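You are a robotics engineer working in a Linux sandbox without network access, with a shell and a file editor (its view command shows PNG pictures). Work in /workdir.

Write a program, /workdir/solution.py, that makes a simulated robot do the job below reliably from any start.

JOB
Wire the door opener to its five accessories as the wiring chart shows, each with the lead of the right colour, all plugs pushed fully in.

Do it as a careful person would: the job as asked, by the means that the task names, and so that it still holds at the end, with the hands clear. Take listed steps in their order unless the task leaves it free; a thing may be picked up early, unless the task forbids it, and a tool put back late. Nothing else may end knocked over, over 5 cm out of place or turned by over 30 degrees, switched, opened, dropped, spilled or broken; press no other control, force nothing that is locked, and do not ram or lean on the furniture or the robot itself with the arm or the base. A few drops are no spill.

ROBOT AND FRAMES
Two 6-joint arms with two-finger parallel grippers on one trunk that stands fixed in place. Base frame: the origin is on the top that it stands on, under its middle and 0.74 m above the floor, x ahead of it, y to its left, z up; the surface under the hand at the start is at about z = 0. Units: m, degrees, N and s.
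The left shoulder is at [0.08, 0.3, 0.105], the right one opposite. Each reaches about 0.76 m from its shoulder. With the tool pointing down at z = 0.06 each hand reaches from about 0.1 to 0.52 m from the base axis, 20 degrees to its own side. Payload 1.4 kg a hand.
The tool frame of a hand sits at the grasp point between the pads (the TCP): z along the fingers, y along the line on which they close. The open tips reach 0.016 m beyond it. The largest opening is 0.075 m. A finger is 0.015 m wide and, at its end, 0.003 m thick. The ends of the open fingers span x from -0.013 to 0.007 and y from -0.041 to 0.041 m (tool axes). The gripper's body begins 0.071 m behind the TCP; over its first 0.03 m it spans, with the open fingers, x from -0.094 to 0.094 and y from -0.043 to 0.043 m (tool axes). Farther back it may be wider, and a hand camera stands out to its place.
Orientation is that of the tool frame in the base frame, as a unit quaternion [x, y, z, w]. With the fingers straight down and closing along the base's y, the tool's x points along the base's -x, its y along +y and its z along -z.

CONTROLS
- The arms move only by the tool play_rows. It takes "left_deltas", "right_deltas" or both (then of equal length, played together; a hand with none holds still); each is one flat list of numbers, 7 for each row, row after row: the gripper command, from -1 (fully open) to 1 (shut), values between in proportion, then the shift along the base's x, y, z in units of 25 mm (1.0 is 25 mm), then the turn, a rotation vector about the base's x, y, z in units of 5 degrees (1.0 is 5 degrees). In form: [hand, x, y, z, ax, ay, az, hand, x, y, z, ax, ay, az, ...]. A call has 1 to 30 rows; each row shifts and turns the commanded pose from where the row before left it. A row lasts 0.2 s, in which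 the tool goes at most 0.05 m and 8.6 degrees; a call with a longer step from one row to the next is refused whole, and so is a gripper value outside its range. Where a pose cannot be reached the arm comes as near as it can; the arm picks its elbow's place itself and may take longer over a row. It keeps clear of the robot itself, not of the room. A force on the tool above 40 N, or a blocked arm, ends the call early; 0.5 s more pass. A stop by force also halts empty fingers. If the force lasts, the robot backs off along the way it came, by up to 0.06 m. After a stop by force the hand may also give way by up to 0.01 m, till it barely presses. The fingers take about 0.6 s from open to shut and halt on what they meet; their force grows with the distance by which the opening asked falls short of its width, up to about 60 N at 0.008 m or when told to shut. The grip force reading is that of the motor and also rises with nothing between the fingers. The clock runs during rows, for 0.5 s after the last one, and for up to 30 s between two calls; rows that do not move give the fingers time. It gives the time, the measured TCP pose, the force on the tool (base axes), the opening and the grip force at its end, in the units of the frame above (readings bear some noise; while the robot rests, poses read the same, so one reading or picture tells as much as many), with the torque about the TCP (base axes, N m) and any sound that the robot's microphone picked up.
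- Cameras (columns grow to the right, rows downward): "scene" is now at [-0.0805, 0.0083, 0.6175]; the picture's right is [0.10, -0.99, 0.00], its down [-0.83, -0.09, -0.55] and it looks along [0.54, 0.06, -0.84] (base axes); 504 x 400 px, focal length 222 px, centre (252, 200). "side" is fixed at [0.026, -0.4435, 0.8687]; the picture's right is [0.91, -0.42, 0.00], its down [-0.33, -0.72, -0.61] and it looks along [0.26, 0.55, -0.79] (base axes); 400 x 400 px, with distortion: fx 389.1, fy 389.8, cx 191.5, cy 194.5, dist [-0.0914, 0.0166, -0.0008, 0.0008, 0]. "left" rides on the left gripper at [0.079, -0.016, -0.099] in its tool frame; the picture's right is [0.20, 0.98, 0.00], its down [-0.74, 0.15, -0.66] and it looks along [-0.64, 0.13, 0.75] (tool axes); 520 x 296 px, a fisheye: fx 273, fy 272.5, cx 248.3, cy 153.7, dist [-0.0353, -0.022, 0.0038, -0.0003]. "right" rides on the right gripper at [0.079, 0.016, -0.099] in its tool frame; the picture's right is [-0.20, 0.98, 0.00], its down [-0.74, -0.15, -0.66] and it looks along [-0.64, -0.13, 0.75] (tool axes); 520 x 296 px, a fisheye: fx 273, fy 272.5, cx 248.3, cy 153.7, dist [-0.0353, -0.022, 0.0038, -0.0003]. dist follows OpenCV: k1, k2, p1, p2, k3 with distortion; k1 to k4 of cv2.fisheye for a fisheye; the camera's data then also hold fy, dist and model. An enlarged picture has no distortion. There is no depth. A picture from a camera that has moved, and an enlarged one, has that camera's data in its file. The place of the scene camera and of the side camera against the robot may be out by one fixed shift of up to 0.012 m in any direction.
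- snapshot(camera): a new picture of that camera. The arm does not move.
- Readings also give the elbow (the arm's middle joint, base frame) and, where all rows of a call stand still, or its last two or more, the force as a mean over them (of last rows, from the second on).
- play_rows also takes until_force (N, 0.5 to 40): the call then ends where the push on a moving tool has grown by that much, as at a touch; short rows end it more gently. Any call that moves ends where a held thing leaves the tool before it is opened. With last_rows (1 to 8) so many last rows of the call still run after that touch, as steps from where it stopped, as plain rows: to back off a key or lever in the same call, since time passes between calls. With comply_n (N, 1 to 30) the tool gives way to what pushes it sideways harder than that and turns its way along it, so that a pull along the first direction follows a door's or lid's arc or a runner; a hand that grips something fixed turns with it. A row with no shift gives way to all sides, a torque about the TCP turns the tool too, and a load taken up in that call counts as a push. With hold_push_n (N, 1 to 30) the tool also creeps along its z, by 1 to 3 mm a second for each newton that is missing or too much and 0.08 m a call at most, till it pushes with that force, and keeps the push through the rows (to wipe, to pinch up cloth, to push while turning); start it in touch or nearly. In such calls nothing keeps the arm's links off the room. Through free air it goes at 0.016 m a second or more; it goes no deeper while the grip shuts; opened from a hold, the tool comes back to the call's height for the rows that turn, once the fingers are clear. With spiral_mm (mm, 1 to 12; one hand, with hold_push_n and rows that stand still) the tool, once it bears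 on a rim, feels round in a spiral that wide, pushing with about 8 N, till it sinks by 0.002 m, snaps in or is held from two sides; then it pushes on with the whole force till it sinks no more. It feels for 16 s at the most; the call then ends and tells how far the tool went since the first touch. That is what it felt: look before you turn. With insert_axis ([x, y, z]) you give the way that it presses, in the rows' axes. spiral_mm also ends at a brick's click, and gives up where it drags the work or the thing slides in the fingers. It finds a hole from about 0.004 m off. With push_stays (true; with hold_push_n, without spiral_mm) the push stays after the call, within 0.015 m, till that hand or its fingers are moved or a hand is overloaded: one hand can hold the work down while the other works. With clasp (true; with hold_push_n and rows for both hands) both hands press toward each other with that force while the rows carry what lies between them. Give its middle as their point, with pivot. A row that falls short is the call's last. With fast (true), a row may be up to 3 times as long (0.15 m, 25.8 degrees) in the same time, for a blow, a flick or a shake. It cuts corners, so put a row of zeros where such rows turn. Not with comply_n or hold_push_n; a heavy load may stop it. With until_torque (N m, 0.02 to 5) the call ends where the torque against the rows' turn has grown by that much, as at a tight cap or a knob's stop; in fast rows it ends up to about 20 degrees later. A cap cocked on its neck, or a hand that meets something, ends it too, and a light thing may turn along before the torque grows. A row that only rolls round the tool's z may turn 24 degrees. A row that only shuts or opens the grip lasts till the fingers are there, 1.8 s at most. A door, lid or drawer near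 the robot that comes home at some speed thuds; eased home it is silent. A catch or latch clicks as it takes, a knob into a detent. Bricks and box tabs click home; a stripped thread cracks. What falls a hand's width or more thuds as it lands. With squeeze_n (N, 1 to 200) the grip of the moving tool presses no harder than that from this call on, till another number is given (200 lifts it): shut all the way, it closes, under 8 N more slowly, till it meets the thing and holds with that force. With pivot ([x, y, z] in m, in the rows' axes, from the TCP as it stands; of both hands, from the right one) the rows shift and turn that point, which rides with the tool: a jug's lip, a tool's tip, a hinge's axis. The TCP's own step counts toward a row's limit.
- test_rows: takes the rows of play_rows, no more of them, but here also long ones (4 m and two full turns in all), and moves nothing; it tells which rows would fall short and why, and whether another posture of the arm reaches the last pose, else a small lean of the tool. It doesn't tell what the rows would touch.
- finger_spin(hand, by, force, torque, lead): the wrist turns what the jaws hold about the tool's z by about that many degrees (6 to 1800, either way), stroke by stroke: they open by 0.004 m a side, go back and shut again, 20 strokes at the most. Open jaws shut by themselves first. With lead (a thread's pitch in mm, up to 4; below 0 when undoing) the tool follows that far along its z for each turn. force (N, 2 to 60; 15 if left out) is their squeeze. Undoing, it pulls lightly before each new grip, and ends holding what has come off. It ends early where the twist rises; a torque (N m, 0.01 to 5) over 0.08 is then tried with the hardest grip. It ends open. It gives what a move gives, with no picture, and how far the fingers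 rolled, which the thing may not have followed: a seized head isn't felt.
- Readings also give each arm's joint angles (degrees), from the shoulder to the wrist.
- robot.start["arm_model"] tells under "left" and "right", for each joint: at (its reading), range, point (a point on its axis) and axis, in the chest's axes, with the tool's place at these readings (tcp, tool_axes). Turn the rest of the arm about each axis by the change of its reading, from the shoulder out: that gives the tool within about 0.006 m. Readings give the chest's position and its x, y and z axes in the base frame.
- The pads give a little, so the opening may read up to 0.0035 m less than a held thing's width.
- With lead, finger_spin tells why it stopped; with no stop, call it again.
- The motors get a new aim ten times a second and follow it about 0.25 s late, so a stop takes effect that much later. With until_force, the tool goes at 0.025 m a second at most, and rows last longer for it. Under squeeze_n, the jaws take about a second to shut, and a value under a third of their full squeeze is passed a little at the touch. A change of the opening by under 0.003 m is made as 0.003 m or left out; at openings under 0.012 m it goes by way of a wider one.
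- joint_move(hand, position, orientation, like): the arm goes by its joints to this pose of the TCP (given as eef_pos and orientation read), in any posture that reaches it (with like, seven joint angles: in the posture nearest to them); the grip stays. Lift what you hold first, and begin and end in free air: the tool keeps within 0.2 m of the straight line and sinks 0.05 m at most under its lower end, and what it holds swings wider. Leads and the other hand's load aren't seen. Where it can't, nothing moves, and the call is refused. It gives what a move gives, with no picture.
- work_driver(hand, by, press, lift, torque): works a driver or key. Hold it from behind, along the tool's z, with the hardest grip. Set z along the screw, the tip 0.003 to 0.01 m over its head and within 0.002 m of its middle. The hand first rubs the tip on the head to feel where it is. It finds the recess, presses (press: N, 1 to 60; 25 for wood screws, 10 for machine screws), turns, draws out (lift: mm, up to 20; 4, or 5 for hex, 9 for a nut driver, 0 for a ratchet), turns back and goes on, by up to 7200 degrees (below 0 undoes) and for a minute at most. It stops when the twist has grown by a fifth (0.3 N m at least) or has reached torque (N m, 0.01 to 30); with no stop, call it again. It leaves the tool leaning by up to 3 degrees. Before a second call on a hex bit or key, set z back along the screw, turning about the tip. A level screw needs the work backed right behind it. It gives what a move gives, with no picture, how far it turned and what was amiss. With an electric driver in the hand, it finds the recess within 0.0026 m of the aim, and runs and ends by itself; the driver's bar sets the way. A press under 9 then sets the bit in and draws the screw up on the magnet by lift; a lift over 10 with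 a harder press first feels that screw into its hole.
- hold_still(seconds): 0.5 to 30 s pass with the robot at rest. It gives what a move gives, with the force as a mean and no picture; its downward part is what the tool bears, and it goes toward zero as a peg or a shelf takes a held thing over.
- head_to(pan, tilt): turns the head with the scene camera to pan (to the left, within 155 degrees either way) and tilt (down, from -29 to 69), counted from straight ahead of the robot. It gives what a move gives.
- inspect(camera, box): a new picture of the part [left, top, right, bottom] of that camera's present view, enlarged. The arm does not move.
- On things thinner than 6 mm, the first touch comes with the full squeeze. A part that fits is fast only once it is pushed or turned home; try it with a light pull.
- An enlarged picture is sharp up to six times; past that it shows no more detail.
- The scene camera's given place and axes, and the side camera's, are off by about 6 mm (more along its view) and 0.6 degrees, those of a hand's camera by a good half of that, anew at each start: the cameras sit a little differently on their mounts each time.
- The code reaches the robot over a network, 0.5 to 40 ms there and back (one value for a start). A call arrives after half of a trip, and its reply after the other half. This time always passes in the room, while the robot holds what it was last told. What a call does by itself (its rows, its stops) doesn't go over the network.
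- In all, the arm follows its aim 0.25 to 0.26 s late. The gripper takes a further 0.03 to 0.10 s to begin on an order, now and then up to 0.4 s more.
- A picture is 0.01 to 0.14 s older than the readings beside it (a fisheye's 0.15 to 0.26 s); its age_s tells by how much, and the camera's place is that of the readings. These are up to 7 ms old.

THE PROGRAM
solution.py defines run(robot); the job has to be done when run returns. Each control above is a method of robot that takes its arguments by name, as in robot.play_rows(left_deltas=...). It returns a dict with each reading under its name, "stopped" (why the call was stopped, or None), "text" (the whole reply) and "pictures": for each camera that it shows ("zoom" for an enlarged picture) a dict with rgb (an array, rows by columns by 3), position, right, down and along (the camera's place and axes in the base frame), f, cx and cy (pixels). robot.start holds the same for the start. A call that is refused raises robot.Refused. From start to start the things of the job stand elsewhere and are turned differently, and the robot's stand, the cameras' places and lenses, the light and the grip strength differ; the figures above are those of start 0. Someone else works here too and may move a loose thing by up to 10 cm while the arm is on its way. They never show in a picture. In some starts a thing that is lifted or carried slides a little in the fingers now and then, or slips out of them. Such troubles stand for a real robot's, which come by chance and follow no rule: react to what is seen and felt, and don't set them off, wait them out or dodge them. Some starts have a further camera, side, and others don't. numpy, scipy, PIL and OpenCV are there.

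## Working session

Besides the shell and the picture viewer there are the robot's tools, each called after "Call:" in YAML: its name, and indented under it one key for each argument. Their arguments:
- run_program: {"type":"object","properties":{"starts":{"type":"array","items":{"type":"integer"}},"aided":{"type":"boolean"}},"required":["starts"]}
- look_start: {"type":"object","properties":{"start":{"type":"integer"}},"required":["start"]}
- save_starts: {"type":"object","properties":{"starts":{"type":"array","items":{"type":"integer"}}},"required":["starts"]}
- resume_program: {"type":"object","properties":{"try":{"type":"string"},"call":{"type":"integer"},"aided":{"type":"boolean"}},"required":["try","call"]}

Start 0 reads:
time: 0.0
left_eef_pos: [0.3973, 0.2934, 0.1207]
left_orientation: [0.0, 1.0, -0.005, 0.004]
left_ft_force: [0.5, -1.1, 0.0]
left_torque: [-0.05, -0.02, -0.05]
left_finger_gap: 0.075
left_gripper_force: 0.0
left_joint angles: [0.7, 24.1, 0.0, 76.2, 79.2, 89.4, 0.7]
left_elbow: [0.1879, 0.2981, 0.3459]
right_eef_pos: [0.3988, -0.295, 0.1247]
right_orientation: [0.003, 1.0, 0.005, -0.004]
right_ft_force: [-0.7, 0.1, 0.3]
right_torque: [0.0, -0.03, -0.01]
right_finger_gap: 0.075
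right_gripper_force: 0.1
right_joint angles: [0.4, 25.4, 0.0, 73.5, 81.5, 89.4, 0.8]
right_elbow: [0.1929, -0.2992, 0.3432]
chest position: [0.0001, 0.0001, 0.1052]
chest axes: [[1.0, 0.0, 0.0], [0.0, 1.0, 0.0], [0.0, 0.0, 1.0]]
head pan, tilt: [5.9, 56.8]
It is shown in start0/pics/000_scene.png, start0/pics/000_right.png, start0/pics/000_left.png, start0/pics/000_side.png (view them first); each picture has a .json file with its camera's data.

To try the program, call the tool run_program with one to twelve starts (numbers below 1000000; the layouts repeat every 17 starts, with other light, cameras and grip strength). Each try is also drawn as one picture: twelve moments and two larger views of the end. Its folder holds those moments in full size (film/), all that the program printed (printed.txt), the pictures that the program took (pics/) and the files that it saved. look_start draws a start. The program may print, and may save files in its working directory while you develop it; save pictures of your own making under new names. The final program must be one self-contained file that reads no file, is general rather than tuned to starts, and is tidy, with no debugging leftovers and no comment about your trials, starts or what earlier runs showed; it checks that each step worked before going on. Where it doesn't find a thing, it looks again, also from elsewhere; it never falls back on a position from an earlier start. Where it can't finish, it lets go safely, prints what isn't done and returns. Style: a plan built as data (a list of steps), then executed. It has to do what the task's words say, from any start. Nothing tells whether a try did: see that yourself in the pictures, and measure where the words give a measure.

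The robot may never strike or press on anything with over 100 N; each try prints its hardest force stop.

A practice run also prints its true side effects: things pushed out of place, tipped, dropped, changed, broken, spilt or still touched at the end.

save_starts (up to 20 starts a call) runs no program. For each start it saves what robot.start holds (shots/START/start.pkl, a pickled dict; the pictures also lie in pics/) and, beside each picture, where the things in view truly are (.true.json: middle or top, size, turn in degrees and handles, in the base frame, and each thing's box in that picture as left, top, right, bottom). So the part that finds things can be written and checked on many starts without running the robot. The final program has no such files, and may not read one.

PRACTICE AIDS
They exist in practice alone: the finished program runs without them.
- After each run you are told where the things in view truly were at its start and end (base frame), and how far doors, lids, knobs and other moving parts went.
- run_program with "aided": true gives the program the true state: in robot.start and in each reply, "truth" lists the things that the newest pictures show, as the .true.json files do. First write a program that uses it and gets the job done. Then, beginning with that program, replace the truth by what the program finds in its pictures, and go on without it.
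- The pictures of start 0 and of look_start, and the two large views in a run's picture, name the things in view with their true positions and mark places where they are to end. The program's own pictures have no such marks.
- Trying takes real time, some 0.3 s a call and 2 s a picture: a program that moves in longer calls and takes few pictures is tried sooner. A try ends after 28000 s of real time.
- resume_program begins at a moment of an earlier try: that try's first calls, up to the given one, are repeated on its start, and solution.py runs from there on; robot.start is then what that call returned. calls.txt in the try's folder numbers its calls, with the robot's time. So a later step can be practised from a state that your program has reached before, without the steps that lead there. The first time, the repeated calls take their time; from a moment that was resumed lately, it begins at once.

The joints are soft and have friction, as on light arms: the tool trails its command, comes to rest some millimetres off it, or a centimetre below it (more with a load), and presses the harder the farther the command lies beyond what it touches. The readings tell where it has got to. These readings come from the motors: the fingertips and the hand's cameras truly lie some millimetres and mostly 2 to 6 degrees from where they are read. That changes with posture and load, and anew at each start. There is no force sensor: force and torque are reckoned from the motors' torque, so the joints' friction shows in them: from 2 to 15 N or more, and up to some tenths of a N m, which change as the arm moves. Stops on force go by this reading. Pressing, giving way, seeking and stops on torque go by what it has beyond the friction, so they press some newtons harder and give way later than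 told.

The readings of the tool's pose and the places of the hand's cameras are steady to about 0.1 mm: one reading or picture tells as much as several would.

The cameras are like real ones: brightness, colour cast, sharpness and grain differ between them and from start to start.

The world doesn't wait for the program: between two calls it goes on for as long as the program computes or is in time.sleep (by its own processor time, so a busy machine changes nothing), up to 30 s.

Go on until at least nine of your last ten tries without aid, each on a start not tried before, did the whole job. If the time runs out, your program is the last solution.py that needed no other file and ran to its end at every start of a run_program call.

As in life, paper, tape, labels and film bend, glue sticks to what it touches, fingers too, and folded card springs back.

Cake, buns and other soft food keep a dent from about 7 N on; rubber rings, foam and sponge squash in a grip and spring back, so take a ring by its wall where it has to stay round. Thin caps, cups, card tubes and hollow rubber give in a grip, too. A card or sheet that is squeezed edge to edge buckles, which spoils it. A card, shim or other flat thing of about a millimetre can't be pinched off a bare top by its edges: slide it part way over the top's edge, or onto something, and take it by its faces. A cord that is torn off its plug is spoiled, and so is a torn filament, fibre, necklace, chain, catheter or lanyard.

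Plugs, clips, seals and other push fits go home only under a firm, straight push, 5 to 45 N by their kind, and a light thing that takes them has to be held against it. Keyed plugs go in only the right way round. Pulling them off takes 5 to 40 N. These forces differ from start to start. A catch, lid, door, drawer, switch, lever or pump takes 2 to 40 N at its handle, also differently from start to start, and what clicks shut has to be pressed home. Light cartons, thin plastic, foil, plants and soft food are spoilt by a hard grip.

```bash
cd /workdir; ls -laR . | head -50; nproc; free -g; python3 -c "import cv2, numpy, scipy; print(cv2.__version__, numpy.__version__, scipy.__version__)"; for f in start0/pics/*.json; do echo $f; cat $f; echo; done
```

```text
.:
total 16
drwxr-xr-x  4 agent agent 4096 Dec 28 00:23 .
drwxr-xr-x 22 root  root  4096 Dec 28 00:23 ..
drwxr-xr-x  2 agent agent 4096 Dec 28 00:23 pics
drwxr-xr-x  3 agent agent 4096 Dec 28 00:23 start0

./pics:
total 8
drwxr-xr-x 2 agent agent 4096 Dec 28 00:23 .
drwxr-xr-x 4 agent agent 4096 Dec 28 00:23 ..

./start0:
total 12
drwxr-xr-x 3 agent agent 4096 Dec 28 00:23 .
drwxr-xr-x 4 agent agent 4096 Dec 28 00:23 ..
drwxr-xr-x 2 agent agent 4096 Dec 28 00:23 pics

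./start0/pics:
total 1052
drwxr-xr-x 2 agent agent   4096 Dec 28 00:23 .
drwxr-xr-x 3 agent agent   4096 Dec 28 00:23 ..
-rw-r--r-- 1 agent agent    275 Jan  1  1970 000_left.json
-rw-r--r-- 1 agent agent 217576 Jan  1  1970 000_left.png
-rw-r--r-- 1 agent agent    274 Jan  1  1970 000_right.json
-rw-r--r-- 1 agent agent 226988 Jan  1  1970 000_right.png
-rw-r--r-- 1 agent agent    199 Jan  1  1970 000_scene.json
-rw-r--r-- 1 agent agent 340124 Jan  1  1970 000_scene.png
-rw-r--r-- 1 agent agent    275 Jan  1  1970 000_side.json
-rw-r--r-- 1 agent agent 257629 Jan  1  1970 000_side.png
2
               total        used        free      shared  buff/cache   available
Mem:               3           0           3           0           0           3
Swap:              0           0           0
4.12.0 2.3.5 1.16.1
start0/pics/000_left.json
{"position": [0.3172, 0.2777, 0.2194], "right": [-0.2021, 0.9793, -0.011], "down": [0.7329, 0.1587, 0.6616], "along": [0.6497, 0.1257, -0.7497], "f": 273.0, "cx": 248.3, "cy": 153.7, "fy": 272.5, "dist": [-0.0353, -0.022, 0.0038, -0.0003], "model": "fisheye", "age_s": 0.243}
start0/pics/000_right.json
{"position": [0.321, -0.28, 0.2243], "right": [0.2101, 0.9777, 0.0094], "down": [0.7423, -0.1658, 0.6493], "along": [0.6363, -0.1295, -0.7605], "f": 273.0, "cx": 248.3, "cy": 153.7, "fy": 272.5, "dist": [-0.0353, -0.022, 0.0038, -0.0003], "model": "fisheye", "age_s": 0.247}
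start0/pics/000_scene.json
{"position": [-0.0805, 0.0083, 0.6175], "right": [0.1032, -0.9947, 0.0], "down": [-0.8322, -0.0863, -0.5478], "along": [0.5448, 0.0565, -0.8366], "f": 222.4, "cx": 252.0, "cy": 200.0, "age_s": 0.026}
start0/pics/000_side.json
{"position": [0.026, -0.4435, 0.8687], "right": [0.9066, -0.4221, 0.0], "down": [-0.3343, -0.718, -0.6105], "along": [0.2577, 0.5535, -0.792], "f": 389.1, "cx": 191.5, "cy": 194.5, "fy": 389.8, "dist": [-0.0914, 0.0166, -0.0008, 0.0008, 0], "model": "radial", "age_s": 0.057}
```

View /workdir/start0/pics/000_scene.png

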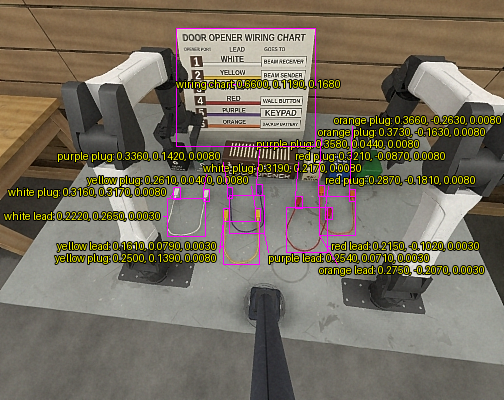

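View /workdir/start0/pics/000_right.png

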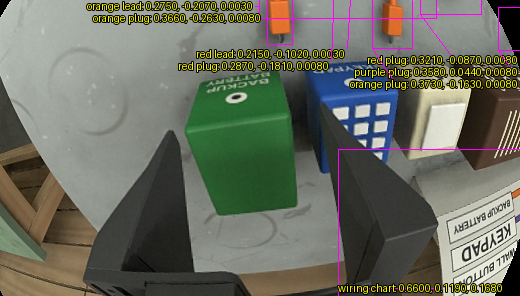

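View /workdir/start0/pics/000_left.png

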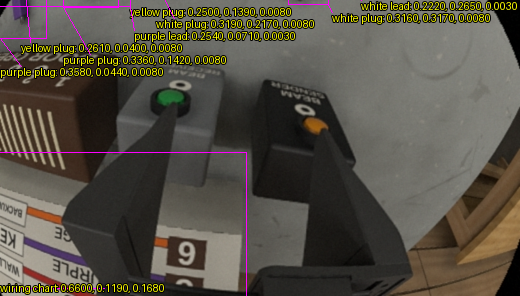

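View /workdir/start0/pics/000_side.png

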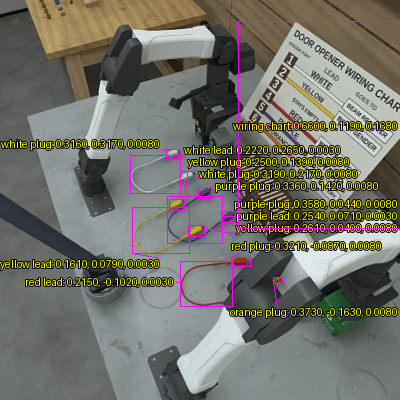

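Call:
save_starts:
  starts: [0,1,2,3,4,5,6,7,8,9,10,11,12,13,14,15,16]

```text
shots/0: start.pkl, pics/000_scene.true.json, pics/000_right.true.json, pics/000_left.true.json, pics/000_side.true.json
shots/1: start.pkl, pics/000_scene.true.json, pics/000_right.true.json, pics/000_left.true.json, pics/000_side.true.json
shots/2: start.pkl, pics/000_scene.true.json, pics/000_right.true.json, pics/000_left.true.json, pics/000_side.true.json
shots/3: start.pkl, pics/000_scene.true.json, pics/000_right.true.json, pics/000_left.true.json, pics/000_side.true.json
shots/4: start.pkl, pics/000_scene.true.json, pics/000_right.true.json, pics/000_left.true.json, pics/000_side.true.json
shots/5: start.pkl, pics/000_scene.true.json, pics/000_right.true.json, pics/000_left.true.json, pics/000_side.true.json
shots/6: start.pkl, pics/000_scene.true.json, pics/000_right.true.json, pics/000_left.true.json, pics/000_side.true.json
shots/7: start.pkl, pics/000_scene.true.json, pics/000_right.true.json, pics/000_left.true.json, pics/000_side.true.json
shots/8: start.pkl, pics/000_scene.true.json, pics/000_right.true.json, pics/000_left.true.json, pics/000_side.true.json
shots/9: start.pkl, pics/000_scene.true.json, pics/000_right.true.json, pics/000_left.true.json, pics/000_side.true.json
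shots/10: start.pkl, pics/000_scene.true.json, pics/000_right.true.json, pics/000_left.true.json, pics/000_side.true.json
shots/11: start.pkl, pics/000_scene.true.json, pics/000_right.true.json, pics/000_left.true.json, pics/000_side.true.json
shots/12: start.pkl, pics/000_scene.true.json, pics/000_right.true.json, pics/000_left.true.json, pics/000_side.true.json
shots/13: start.pkl, pics/000_scene.true.json, pics/000_right.true.json, pics/000_left.true.json, pics/000_side.true.json
shots/14: start.pkl, pics/000_scene.true.json, pics/000_right.true.json, pics/000_left.true.json, pics/000_side.true.json
shots/15: start.pkl, pics/000_scene.true.json, pics/000_right.true.json, pics/000_left.true.json, pics/000_side.true.json
shots/16: start.pkl, pics/000_scene.true.json, pics/000_right.true.json, pics/000_left.true.json, pics/000_side.true.json
```

```bash
cd /workdir; ls -R shots/0 shots/1; cat shots/0/pics/000_scene.true.json; echo; cat shots/0/pics/000_right.true.json; python3 -c "
import pickle
d=pickle.load(open('shots/0/start.pkl','rb'))
for k,v in d.items():
    if k=='pictures':
        for c,p in v.items(): print(c,{a:(b if a!='rgb' else b.shape) for a,b in p.items()})
    else: print(k,':',v)
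"
```

```text
shots/0:
pics
start.pkl

shots/0/pics:
000_left.json
000_left.png
000_left.true.json
000_right.json
000_right.png
000_right.true.json
000_scene.json
000_scene.png
000_scene.true.json
000_side.json
000_side.png
000_side.true.json

shots/1:
pics
start.pkl

shots/1/pics:
000_left.json
000_left.png
000_left.true.json
000_right.json
000_right.png
000_right.true.json
000_scene.json
000_scene.png
000_scene.true.json
000_side.json
000_side.png
000_side.true.json
{"time_s": 0.0, "things": [{"name": "yellow lead", "centre": [0.161, 0.079, 0.003], "corners": [[0.128, 0.036, 0.002], [0.239, 0.037, 0.008], [0.228, 0.137, 0.008], [0.113, 0.105, 0.002]], "top_z": 0.008, "box": [223, 221, 259, 264]}, {"name": "yellow plug", "centre": [0.261, 0.04, 0.008], "size": [0.015, 0.015, 0.048], "yaw": -83.0, "tilt": 90, "foot_top_z": [0.0, 0.015], "box": [255, 208, 260, 221]}, {"name": "yellow plug", "centre": [0.25, 0.139, 0.008], "size": [0.015, 0.015, 0.048], "yaw": -83.0, "tilt": 90, "foot_top_z": [0.0, 0.015], "box": [223, 208, 229, 221]}, {"name": "white lead", "centre": [0.222, 0.265, 0.003], "corners": [[0.188, 0.222, 0.002], [0.297, 0.217, 0.008], [0.295, 0.317, 0.008], [0.178, 0.301, 0.002]], "top_z": 0.008, "box": [167, 198, 205, 236]}, {"name": "white plug", "centre": [0.319, 0.217, 0.008], "size": [0.015, 0.015, 0.048], "yaw": -89.0, "tilt": 90, "foot_top_z": [0.0, 0.015], "box": [203, 189, 209, 201]}, {"name": "white plug", "centre": [0.316, 0.317, 0.008], "size": [0.015, 0.015, 0.048], "yaw": -89.0, "tilt": 90, "foot_top_z": [0.0, 0.015], "box": [173, 187, 180, 199]}, {"name": "red lead", "centre": [0.215, -0.102, 0.003], "corners": [[0.267, -0.173, 0.008], [0.301, -0.079, 0.008], [0.193, -0.054, 0.002], [0.162, -0.116, 0.002]], "top_z": 0.008, "box": [286, 207, 327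, 252]}, {"name": "red plug", "centre": [0.321, -0.087, 0.008], "size": [0.015, 0.015, 0.048], "yaw": -110.0, "tilt": 90, "foot_top_z": [0.0, 0.015], "box": [295, 196, 302, 208]}, {"name": "red plug", "centre": [0.287, -0.181, 0.008], "size": [0.015, 0.015, 0.048], "yaw": -110.0, "tilt": 90, "foot_top_z": [0.0, 0.015], "box": [325, 207, 332, 219]}, {"name": "purple lead", "centre": [0.254, 0.071, 0.003], "corners": [[0.225, 0.025, 0.002], [0.337, 0.039, 0.008], [0.314, 0.137, 0.008], [0.205, 0.097, 0.002]], "top_z": 0.008, "box": [229, 195, 264, 233]}, {"name": "purple plug", "centre": [0.336, 0.142, 0.008], "size": [0.015, 0.015, 0.048], "yaw": -77.0, "tilt": 90, "foot_top_z": [0.0, 0.015], "box": [227, 187, 232, 198]}, {"name": "purple plug", "centre": [0.358, 0.044, 0.008], "size": [0.015, 0.015, 0.048], "yaw": -77.0, "tilt": 90, "foot_top_z": [0.0, 0.015], "box": [256, 184, 262, 195]}, {"name": "orange lead", "centre": [0.275, -0.207, 0.003], "corners": [[0.344, -0.262, 0.008], [0.352, -0.162, 0.008], [0.236, -0.168, 0.002], [0.233, -0.243, 0.002]], "top_z": 0.008, "box": [319, 196, 355, 235]}, {"name": "orange plug", "centre": [0.373, -0.163, 0.008], "size": [0.015, 0.015, 0.048], "yaw": -94.0, "tilt": 90, "foot_top_z": [0.0, 0.015], "box": [318, 185, 324, 196]}, {"name": "orange plug", "centre": [0.366, -0.263, 0.008], "size": [0.015, 0.015, 0.048], "yaw": -94.0, "tilt": 90, "foot_top_z": [0.0, 0.015], "box": [349, 189, 355, 201]}, {"name": "wiring chart", "centre": [0.66, 0.119, 0.168], "size": [0.42, 0.193, 0.335], "yaw": -85.0, "tilt": 0, "foot_top_z": [0.0, 0.335], "box": [176, 28, 315, 146]}]}
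{"time_s": 0.0, "things": [{"name": "yellow lead", "centre": [0.161, 0.079, 0.003], "corners": [[0.128, 0.036, 0.002], [0.239, 0.037, 0.008], [0.228, 0.137, 0.008], [0.113, 0.105, 0.002]], "top_z": 0.008}, {"name": "yellow plug", "centre": [0.261, 0.04, 0.008], "size": [0.015, 0.015, 0.048], "yaw": -83.0, "tilt": 90, "foot_top_z": [0.0, 0.015]}, {"name": "yellow plug", "centre": [0.25, 0.139, 0.008], "size": [0.015, 0.015, 0.048], "yaw": -83.0, "tilt": 90, "foot_top_z": [0.0, 0.015]}, {"name": "white lead", "centre": [0.222, 0.265, 0.003], "corners": [[0.188, 0.222, 0.002], [0.297, 0.217, 0.008], [0.295, 0.317, 0.008], [0.178, 0.301, 0.002]], "top_z": 0.008}, {"name": "white plug", "centre": [0.319, 0.217, 0.008], "size": [0.015, 0.015, 0.048], "yaw": -89.0, "tilt": 90, "foot_top_z": [0.0, 0.015]}, {"name": "white plug", "centre": [0.316, 0.317, 0.008], "size": [0.015, 0.015, 0.048], "yaw": -89.0, "tilt": 90, "foot_top_z": [0.0, 0.015]}, {"name": "red lead", "centre": [0.215, -0.102, 0.003], "corners": [[0.267, -0.173, 0.008], [0.301, -0.079, 0.008], [0.193, -0.054, 0.002], [0.162, -0.116, 0.002]], "top_z": 0.008, "box": [351, -119, 489, -19]}, {"name": "red plug", "centre": [0.321, -0.087, 0.008], "size": [0.015, 0.015, 0.048], "yaw": -110.0, "tilt": 90, "foot_top_z": [0.0, 0.015], "box": [420, -59, 481, 14]}, {"name": "red plug", "centre": [0.287, -0.181, 0.008], "size": [0.015, 0.015, 0.048], "yaw": -110.0, "tilt": 90, "foot_top_z": [0.0, 0.015], "box": [335, -102, 398, -39]}, {"name": "purple lead", "centre": [0.254, 0.071, 0.003], "corners": [[0.225, 0.025, 0.002], [0.337, 0.039, 0.008], [0.314, 0.137, 0.008], [0.205, 0.097, 0.002]], "top_z": 0.008}, {"name": "purple plug", "centre": [0.336, 0.142, 0.008], "size": [0.015, 0.015, 0.048], "yaw": -77.0, "tilt": 90, "foot_top_z":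 [0.0, 0.015]}, {"name": "purple plug", "centre": [0.358, 0.044, 0.008], "size": [0.015, 0.015, 0.048], "yaw": -77.0, "tilt": 90, "foot_top_z": [0.0, 0.015], "box": [498, 7, 521, 50]}, {"name": "orange lead", "centre": [0.275, -0.207, 0.003], "corners": [[0.344, -0.262, 0.008], [0.352, -0.162, 0.008], [0.236, -0.168, 0.002], [0.233, -0.243, 0.002]], "top_z": 0.008, "box": [259, -132, 436, 18]}, {"name": "orange plug", "centre": [0.373, -0.163, 0.008], "size": [0.015, 0.015, 0.048], "yaw": -94.0, "tilt": 90, "foot_top_z": [0.0, 0.015], "box": [372, -11, 412, 48]}, {"name": "orange plug", "centre": [0.366, -0.263, 0.008], "size": [0.015, 0.015, 0.048], "yaw": -94.0, "tilt": 90, "foot_top_z": [0.0, 0.015], "box": [267, -13, 292, 44]}, {"name": "wiring chart", "centre": [0.66, 0.119, 0.168], "size": [0.42, 0.193, 0.335], "yaw": -85.0, "tilt": 0, "foot_top_z": [0.0, 0.335], "box": [338, 149, 535, 429]}]}stopped : None
text : time: 0.0
left_eef_pos: [0.3973, 0.2934, 0.1207]
left_orientation: [0.0, 1.0, -0.005, 0.004]
left_ft_force: [0.5, -1.1, 0.0]
left_torque: [-0.05, -0.02, -0.05]
left_finger_gap: 0.075
left_gripper_force: 0.0
left_joint angles: [0.7, 24.1, 0.0, 76.2, 79.2, 89.4, 0.7]
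left_elbow: [0.1879, 0.2981, 0.3459]
right_eef_pos: [0.3988, -0.295, 0.1247]
right_orientation: [0.003, 1.0, 0.005, -0.004]
right_ft_force: [-0.7, 0.1, 0.3]
right_torque: [0.0, -0.03, -0.01]
right_finger_gap: 0.075
right_gripper_force: 0.1
right_joint angles: [0.4, 25.4, 0.0, 73.5, 81.5, 89.4, 0.8]
right_elbow: [0.1929, -0.2992, 0.3432]
chest position: [0.0001, 0.0001, 0.1052]
chest axes: [[1.0, 0.0, 0.0], [0.0, 1.0, 0.0], [0.0, 0.0, 1.0]]
head pan, tilt: [5.9, 56.8]
time : 0.0
left_eef_pos : [0.3973, 0.2934, 0.1207]
left_orientation : [0.0, 1.0, -0.005, 0.004]
left_ft_force : [0.5, -1.1, 0.0]
left_torque : [-0.05, -0.02, -0.05]
left_finger_gap : 0.075
left_gripper_force : 0.0
left_joint angles : [0.7, 24.1, 0.0, 76.2, 79.2, 89.4, 0.7]
left_elbow : [0.1879, 0.2981, 0.3459]
right_eef_pos : [0.3988, -0.295, 0.1247]
right_orientation : [0.003, 1.0, 0.005, -0.004]
right_ft_force : [-0.7, 0.1, 0.3]
right_torque : [0.0, -0.03, -0.01]
right_finger_gap : 0.075
right_gripper_force : 0.1
right_joint angles : [0.4, 25.4, 0.0, 73.5, 81.5, 89.4, 0.8]
right_elbow : [0.1929, -0.2992, 0.3432]
chest position : [0.0001, 0.0001, 0.1052]
chest axes : [[1.0, 0.0, 0.0], [0.0, 1.0, 0.0], [0.0, 0.0, 1.0]]
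head pan, tilt : [5.9, 56.8]
scene {'position': array([-0.0805,  0.0083,  0.6175]), 'right': array([ 0.1032, -0.9947,  0.    ]), 'down': array([-0.8322, -0.0863, -0.5478]), 'along': array([ 0.5448,  0.0565, -0.8366]), 'f': 222.4, 'cx': 252.0, 'cy': 200.0, 'age_s': 0.026, 'rgb': (400, 504, 3)}
right {'position': array([ 0.321 , -0.28  ,  0.2243]), 'right': array([0.2101, 0.9777, 0.0094]), 'down': array([ 0.7423, -0.1658,  0.6493]), 'along': array([ 0.6363, -0.1295, -0.7605]), 'f': 273.0, 'cx': 248.3, 'cy': 153.7, 'fy': 272.5, 'dist': array([-0.0353, -0.022 ,  0.0038, -0.0003]), 'model': 'fisheye', 'age_s': 0.247, 'rgb': (296, 520, 3)}
left {'position': array([0.3172, 0.2777, 0.2194]), 'right': array([-0.2021,  0.9793, -0.011 ]), 'down': array([0.7329, 0.1587, 0.6616]), 'along': array([ 0.6497,  0.1257, -0.7497]), 'f': 273.0, 'cx': 248.3, 'cy': 153.7, 'fy': 272.5, 'dist': array([-0.0353, -0.022 ,  0.0038, -0.0003]), 'model': 'fisheye', 'age_s': 0.243, 'rgb': (296, 520, 3)}
side {'position': array([ 0.026 , -0.4435,  0.8687]), 'right': array([ 0.9066, -0.4221,  0.    ]), 'down': array([-0.3343, -0.718 , -0.6105]), 'along': array([ 0.2577,  0.5535, -0.792 ]), 'f': 389.1, 'cx': 191.5, 'cy': 194.5, 'fy': 389.8, 'dist': array([-0.0914,  0.0166, -0.0008,  0.0008,  0.    ]), 'model': 'radial', 'age_s': 0.057, 'rgb': (400, 400, 3)}
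arm_model : {'left': {'at': [0.71, 24.09, 0.0, 76.2, 79.25, 89.4, 0.74], 'range': [[-148.0, 173.0], [-88.0, 118.0], [0.0, 0.0], [2.0, 175.0], [-88.0, 88.0], [2.0, 178.0], [-118.0, 118.0]], 'point': [[0.06, 0.3, -0.0409], [0.08, 0.2997, 0.0], [0.08, 0.2997, 0.0], [0.1877, 0.2984, 0.241], [0.4395, 0.2953, 0.2563], [0.4796, 0.2948, 0.1826], [0.4404, 0.2949, 0.147]], 'axis': [[0.0, 0.0, -1.0], [0.0123, 0.9999, 0.0], [0.0, 0.0, 0.0], [0.0123, 0.9999, 0.0], [0.0123, 0.9999, 0.0], [0.9999, -0.0123, 0.0081], [-0.0079, 0.0105, 0.9999]], 'slides': [False, False, False, False, False, False, False], 'tcp': [0.3974, 0.2935, 0.0157], 'tool_axes': [[-1.0, -0.0005, -0.0079], [-0.0004, 0.9999, -0.0105], [0.0079, -0.0105, -0.9999]]}, 'right': {'at': [0.45, 25.42, 0.0, 73.55, 81.51, 89.4, 0.78], 'range': [[-148.0, 173.0], [-88.0, 118.0], [0.0, 0.0], [2.0, 175.0], [-88.0, 88.0], [2.0, 178.0], [-118.0, 118.0]], 'point': [[0.06, -0.3, -0.0409], [0.08, -0.2998, 0.0], [0.08, -0.2998, 0.0], [0.1933, -0.2989, 0.2385], [0.4446, -0.297, 0.2596], [0.4835, -0.2967, 0.1853], [0.4438, -0.2966, 0.1503]], 'axis': [[0.0, 0.0, 1.0], [-0.0078, 1.0, 0.0], [0.0, 0.0, 0.0], [-0.0078, 1.0, 0.0], [-0.0078, 1.0, 0.0], [-0.9999, -0.0078, 0.0082], [-0.0082, 0.0104, -0.9999]], 'slides': [False, False, False, False, False, False, False], 'tcp': [0.3987, -0.295, 0.0197], 'tool_axes': [[-1.0, 0.0058, 0.0083], [0.0059, 0.9999, 0.0103], [-0.0082, 0.0104, -0.9999]]}}
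```

View /workdir/shots/0/pics/000_scene.png

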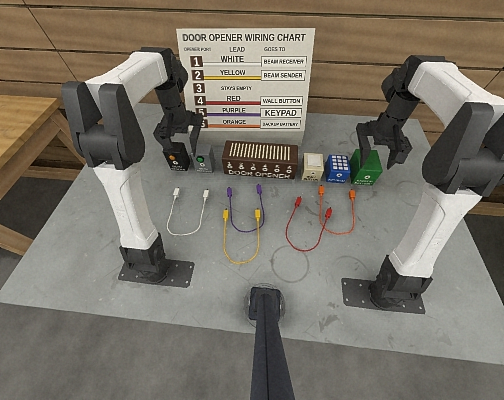

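```bash
cd /workdir; mkdir -p v; cat > mont.py <<'E'
import cv2, numpy as np, sys
def mont(ims, cols):
    h=max(i.shape[0] for i in ims); w=max(i.shape[1] for i in ims)
    rows=(len(ims)+cols-1)//cols
    M=np.zeros((rows*h,cols*w,3),np.uint8)
    for k,i in enumerate(ims):
        if i.ndim==2: i=cv2.cvtColor(i,cv2.COLOR_GRAY2BGR)
        M[k//cols*h:k//cols*h+i.shape[0],k%cols*w:k%cols*w+i.shape[1]]=i
    return M
E
python3 -c "
from mont import *
for part,rng in enumerate([range(0,6),range(6,12),range(12,17)]):
    ims=[]
    for s in rng:
        i=cv2.imread(f'shots/{s}/pics/000_scene.png')[0:300,90:420]
        i=cv2.resize(i,None,fx=2,fy=2,interpolation=cv2.INTER_CUBIC)
        cv2.putText(i,str(s),(5,30),0,1,(0,255,255),2)
        ims.append(i)
    cv2.imwrite(f'v/m{part}.png',mont(ims,3))
"
```

```text
(no output)
```

View /workdir/v/m0.png

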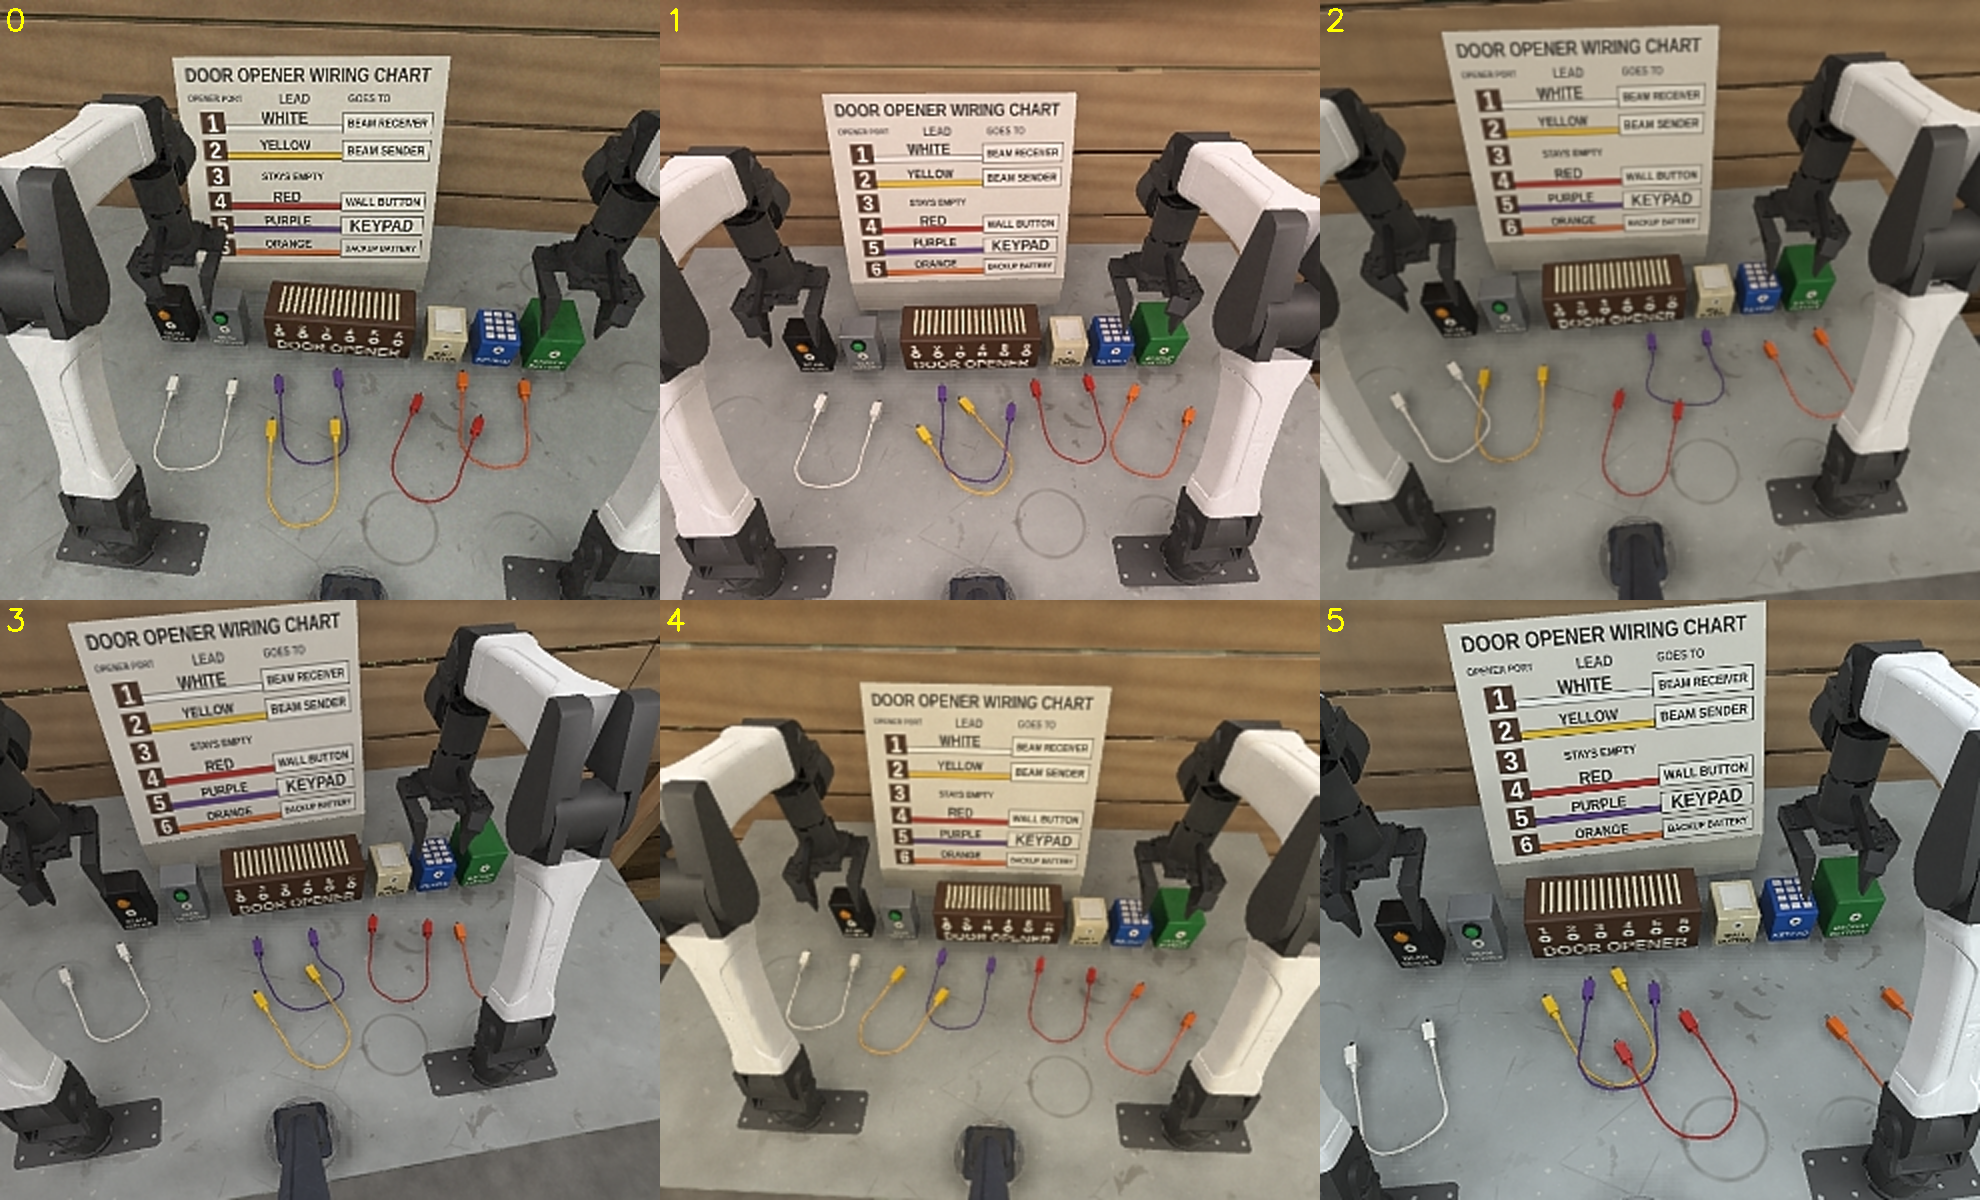

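View /workdir/v/m1.png

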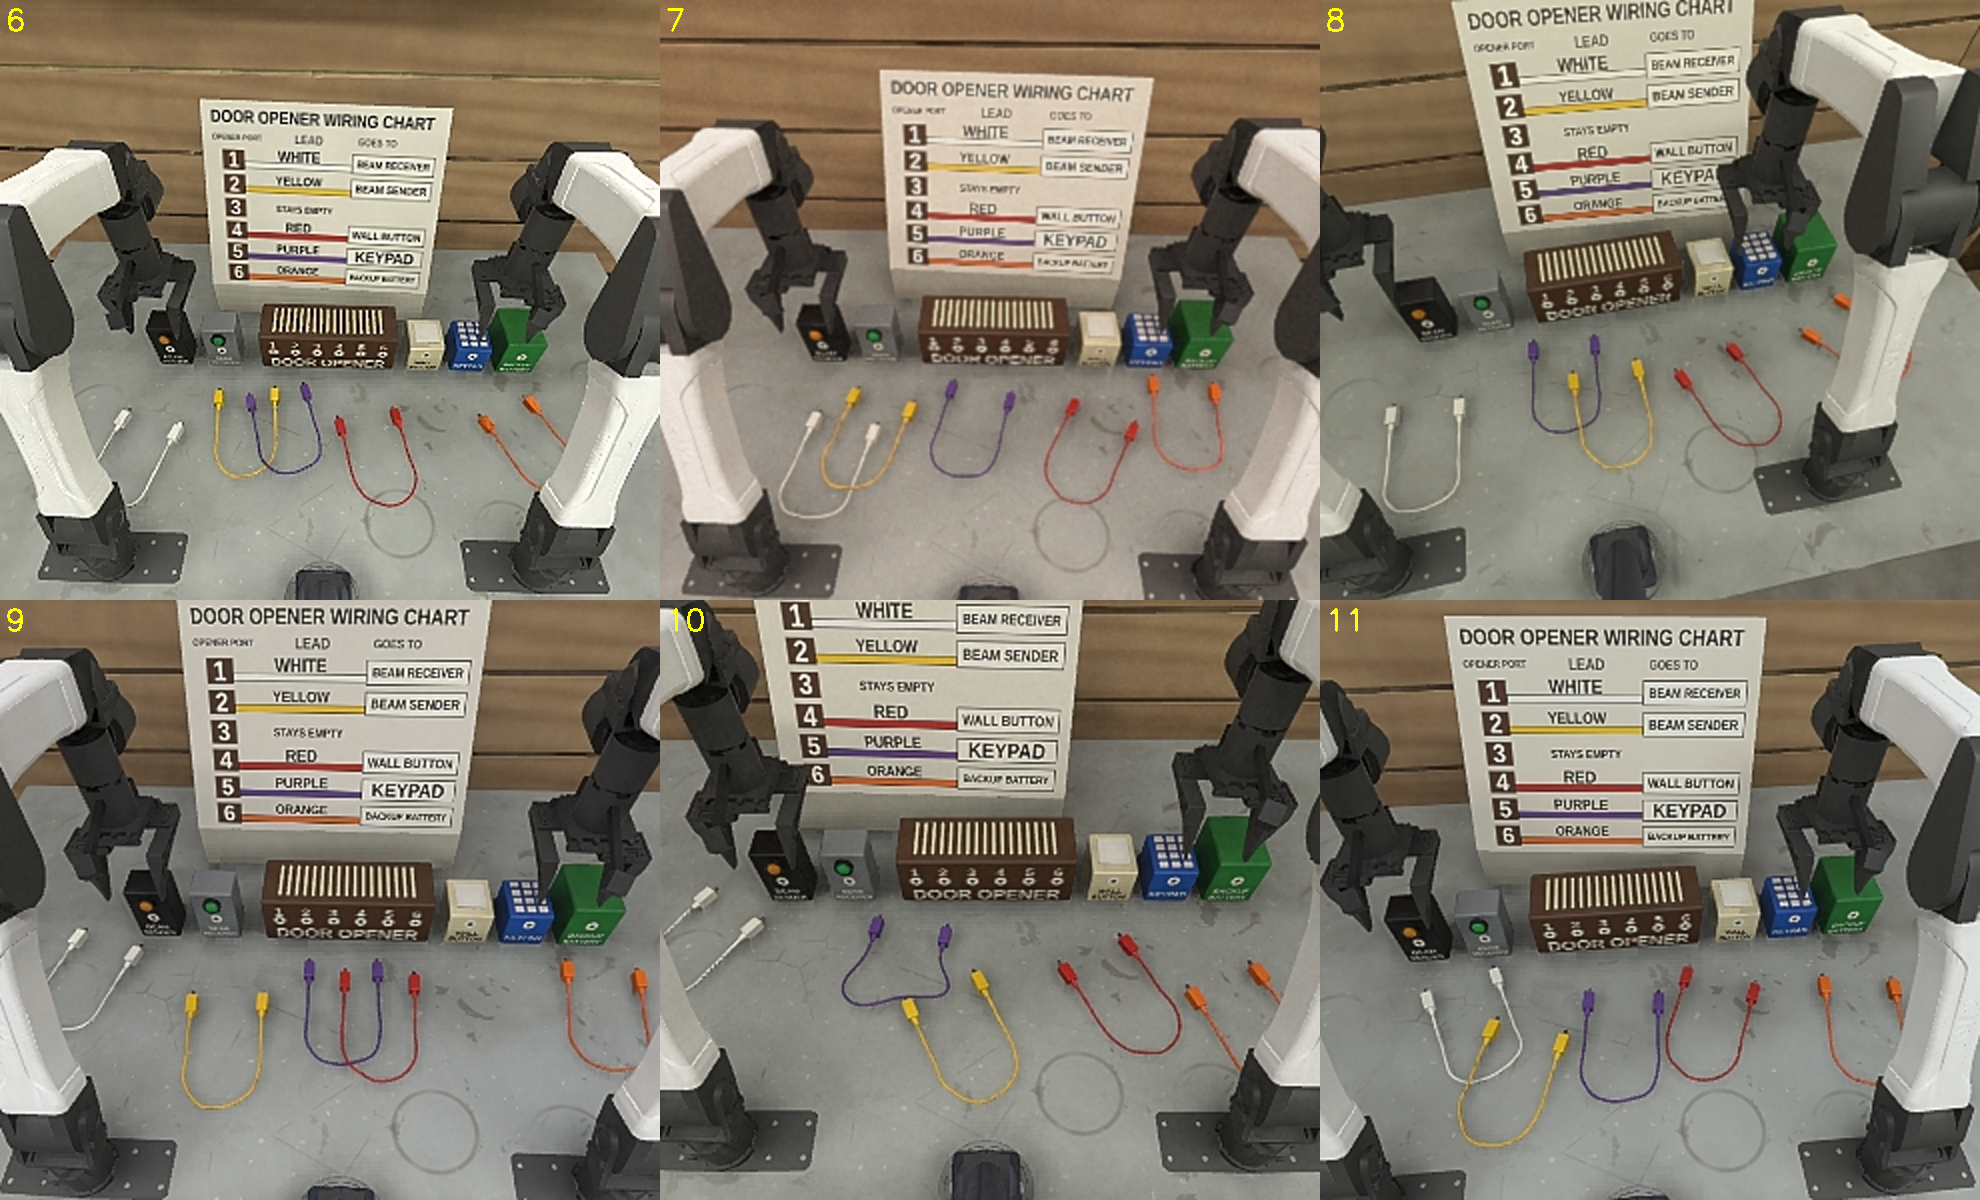

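View /workdir/v/m2.png

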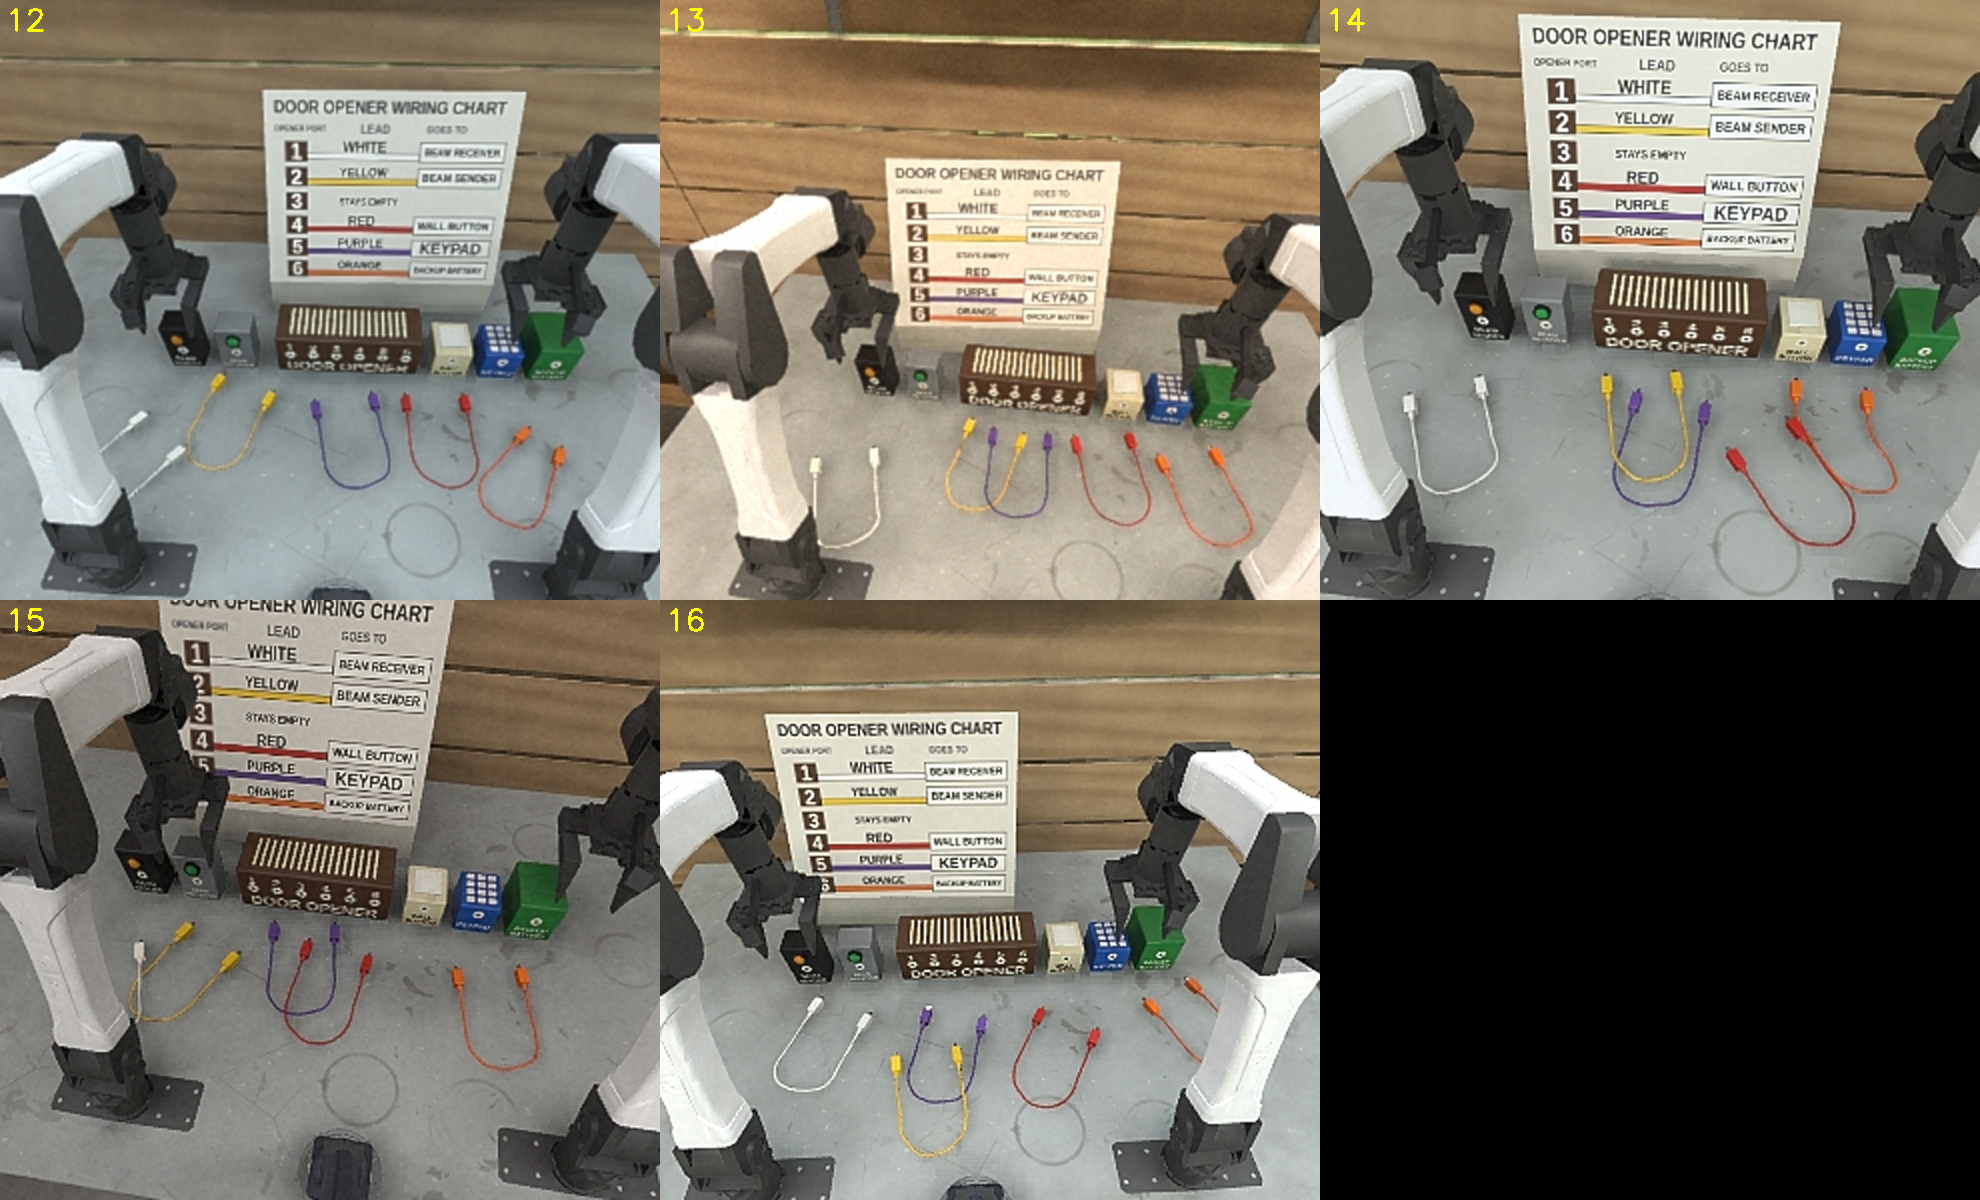

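```bash
cd /workdir; cat > solution.py <<'E'
import numpy as np, pickle, time
from scipy.spatial.transform import Rotation as Rot
def run(robot):
    log=[]
    def rec(r): log.append(r); return r
    r=rec(robot.inspect(camera='scene',box=[215,130,305,190])); print(r['text']); print({k:(v if k!='rgb' else v.shape) for k,v in r['pictures']['zoom'].items()})
    rec(robot.inspect(camera='scene',box=[295,135,390,195]))
    rec(robot.inspect(camera='scene',box=[150,130,240,200]))
    rec(robot.inspect(camera='scene',box=[210,175,280,245]))
    rec(robot.inspect(camera='scene',box=[170,20,320,150]))
    # move the left hand to the middle
    rows=[]
    for i in range(10): rows+=[-1,-0.3,-0.9,0.0,0,0,0]
    t=time.time()
    r=rec(robot.play_rows(left_deltas=rows)); print(r['text'], list(r.keys()), list(r['pictures'].keys()), time.time()-t)
    r=rec(robot.snapshot(camera='left')); print(r['text'])
    r=rec(robot.inspect(camera='left',box=[160,60,360,200])); print({k:(v if k!='rgb' else v.shape) for k,v in r['pictures']['zoom'].items()})
    rows=[]
    for i in range(10): rows+=[0.6,0,0,-0.2,0,0,0]
    r=rec(robot.play_rows(left_deltas=rows)); print(r['text'])
    r=rec(robot.snapshot(camera='left'))
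    r=rec(robot.inspect(camera='left',box=[160,60,360,200]))
    r=rec(robot.inspect(camera='scene',box=[190,100,310,220]))
    pickle.dump(log,open('log.pkl','wb'))
E
```

```text
(no output)
```

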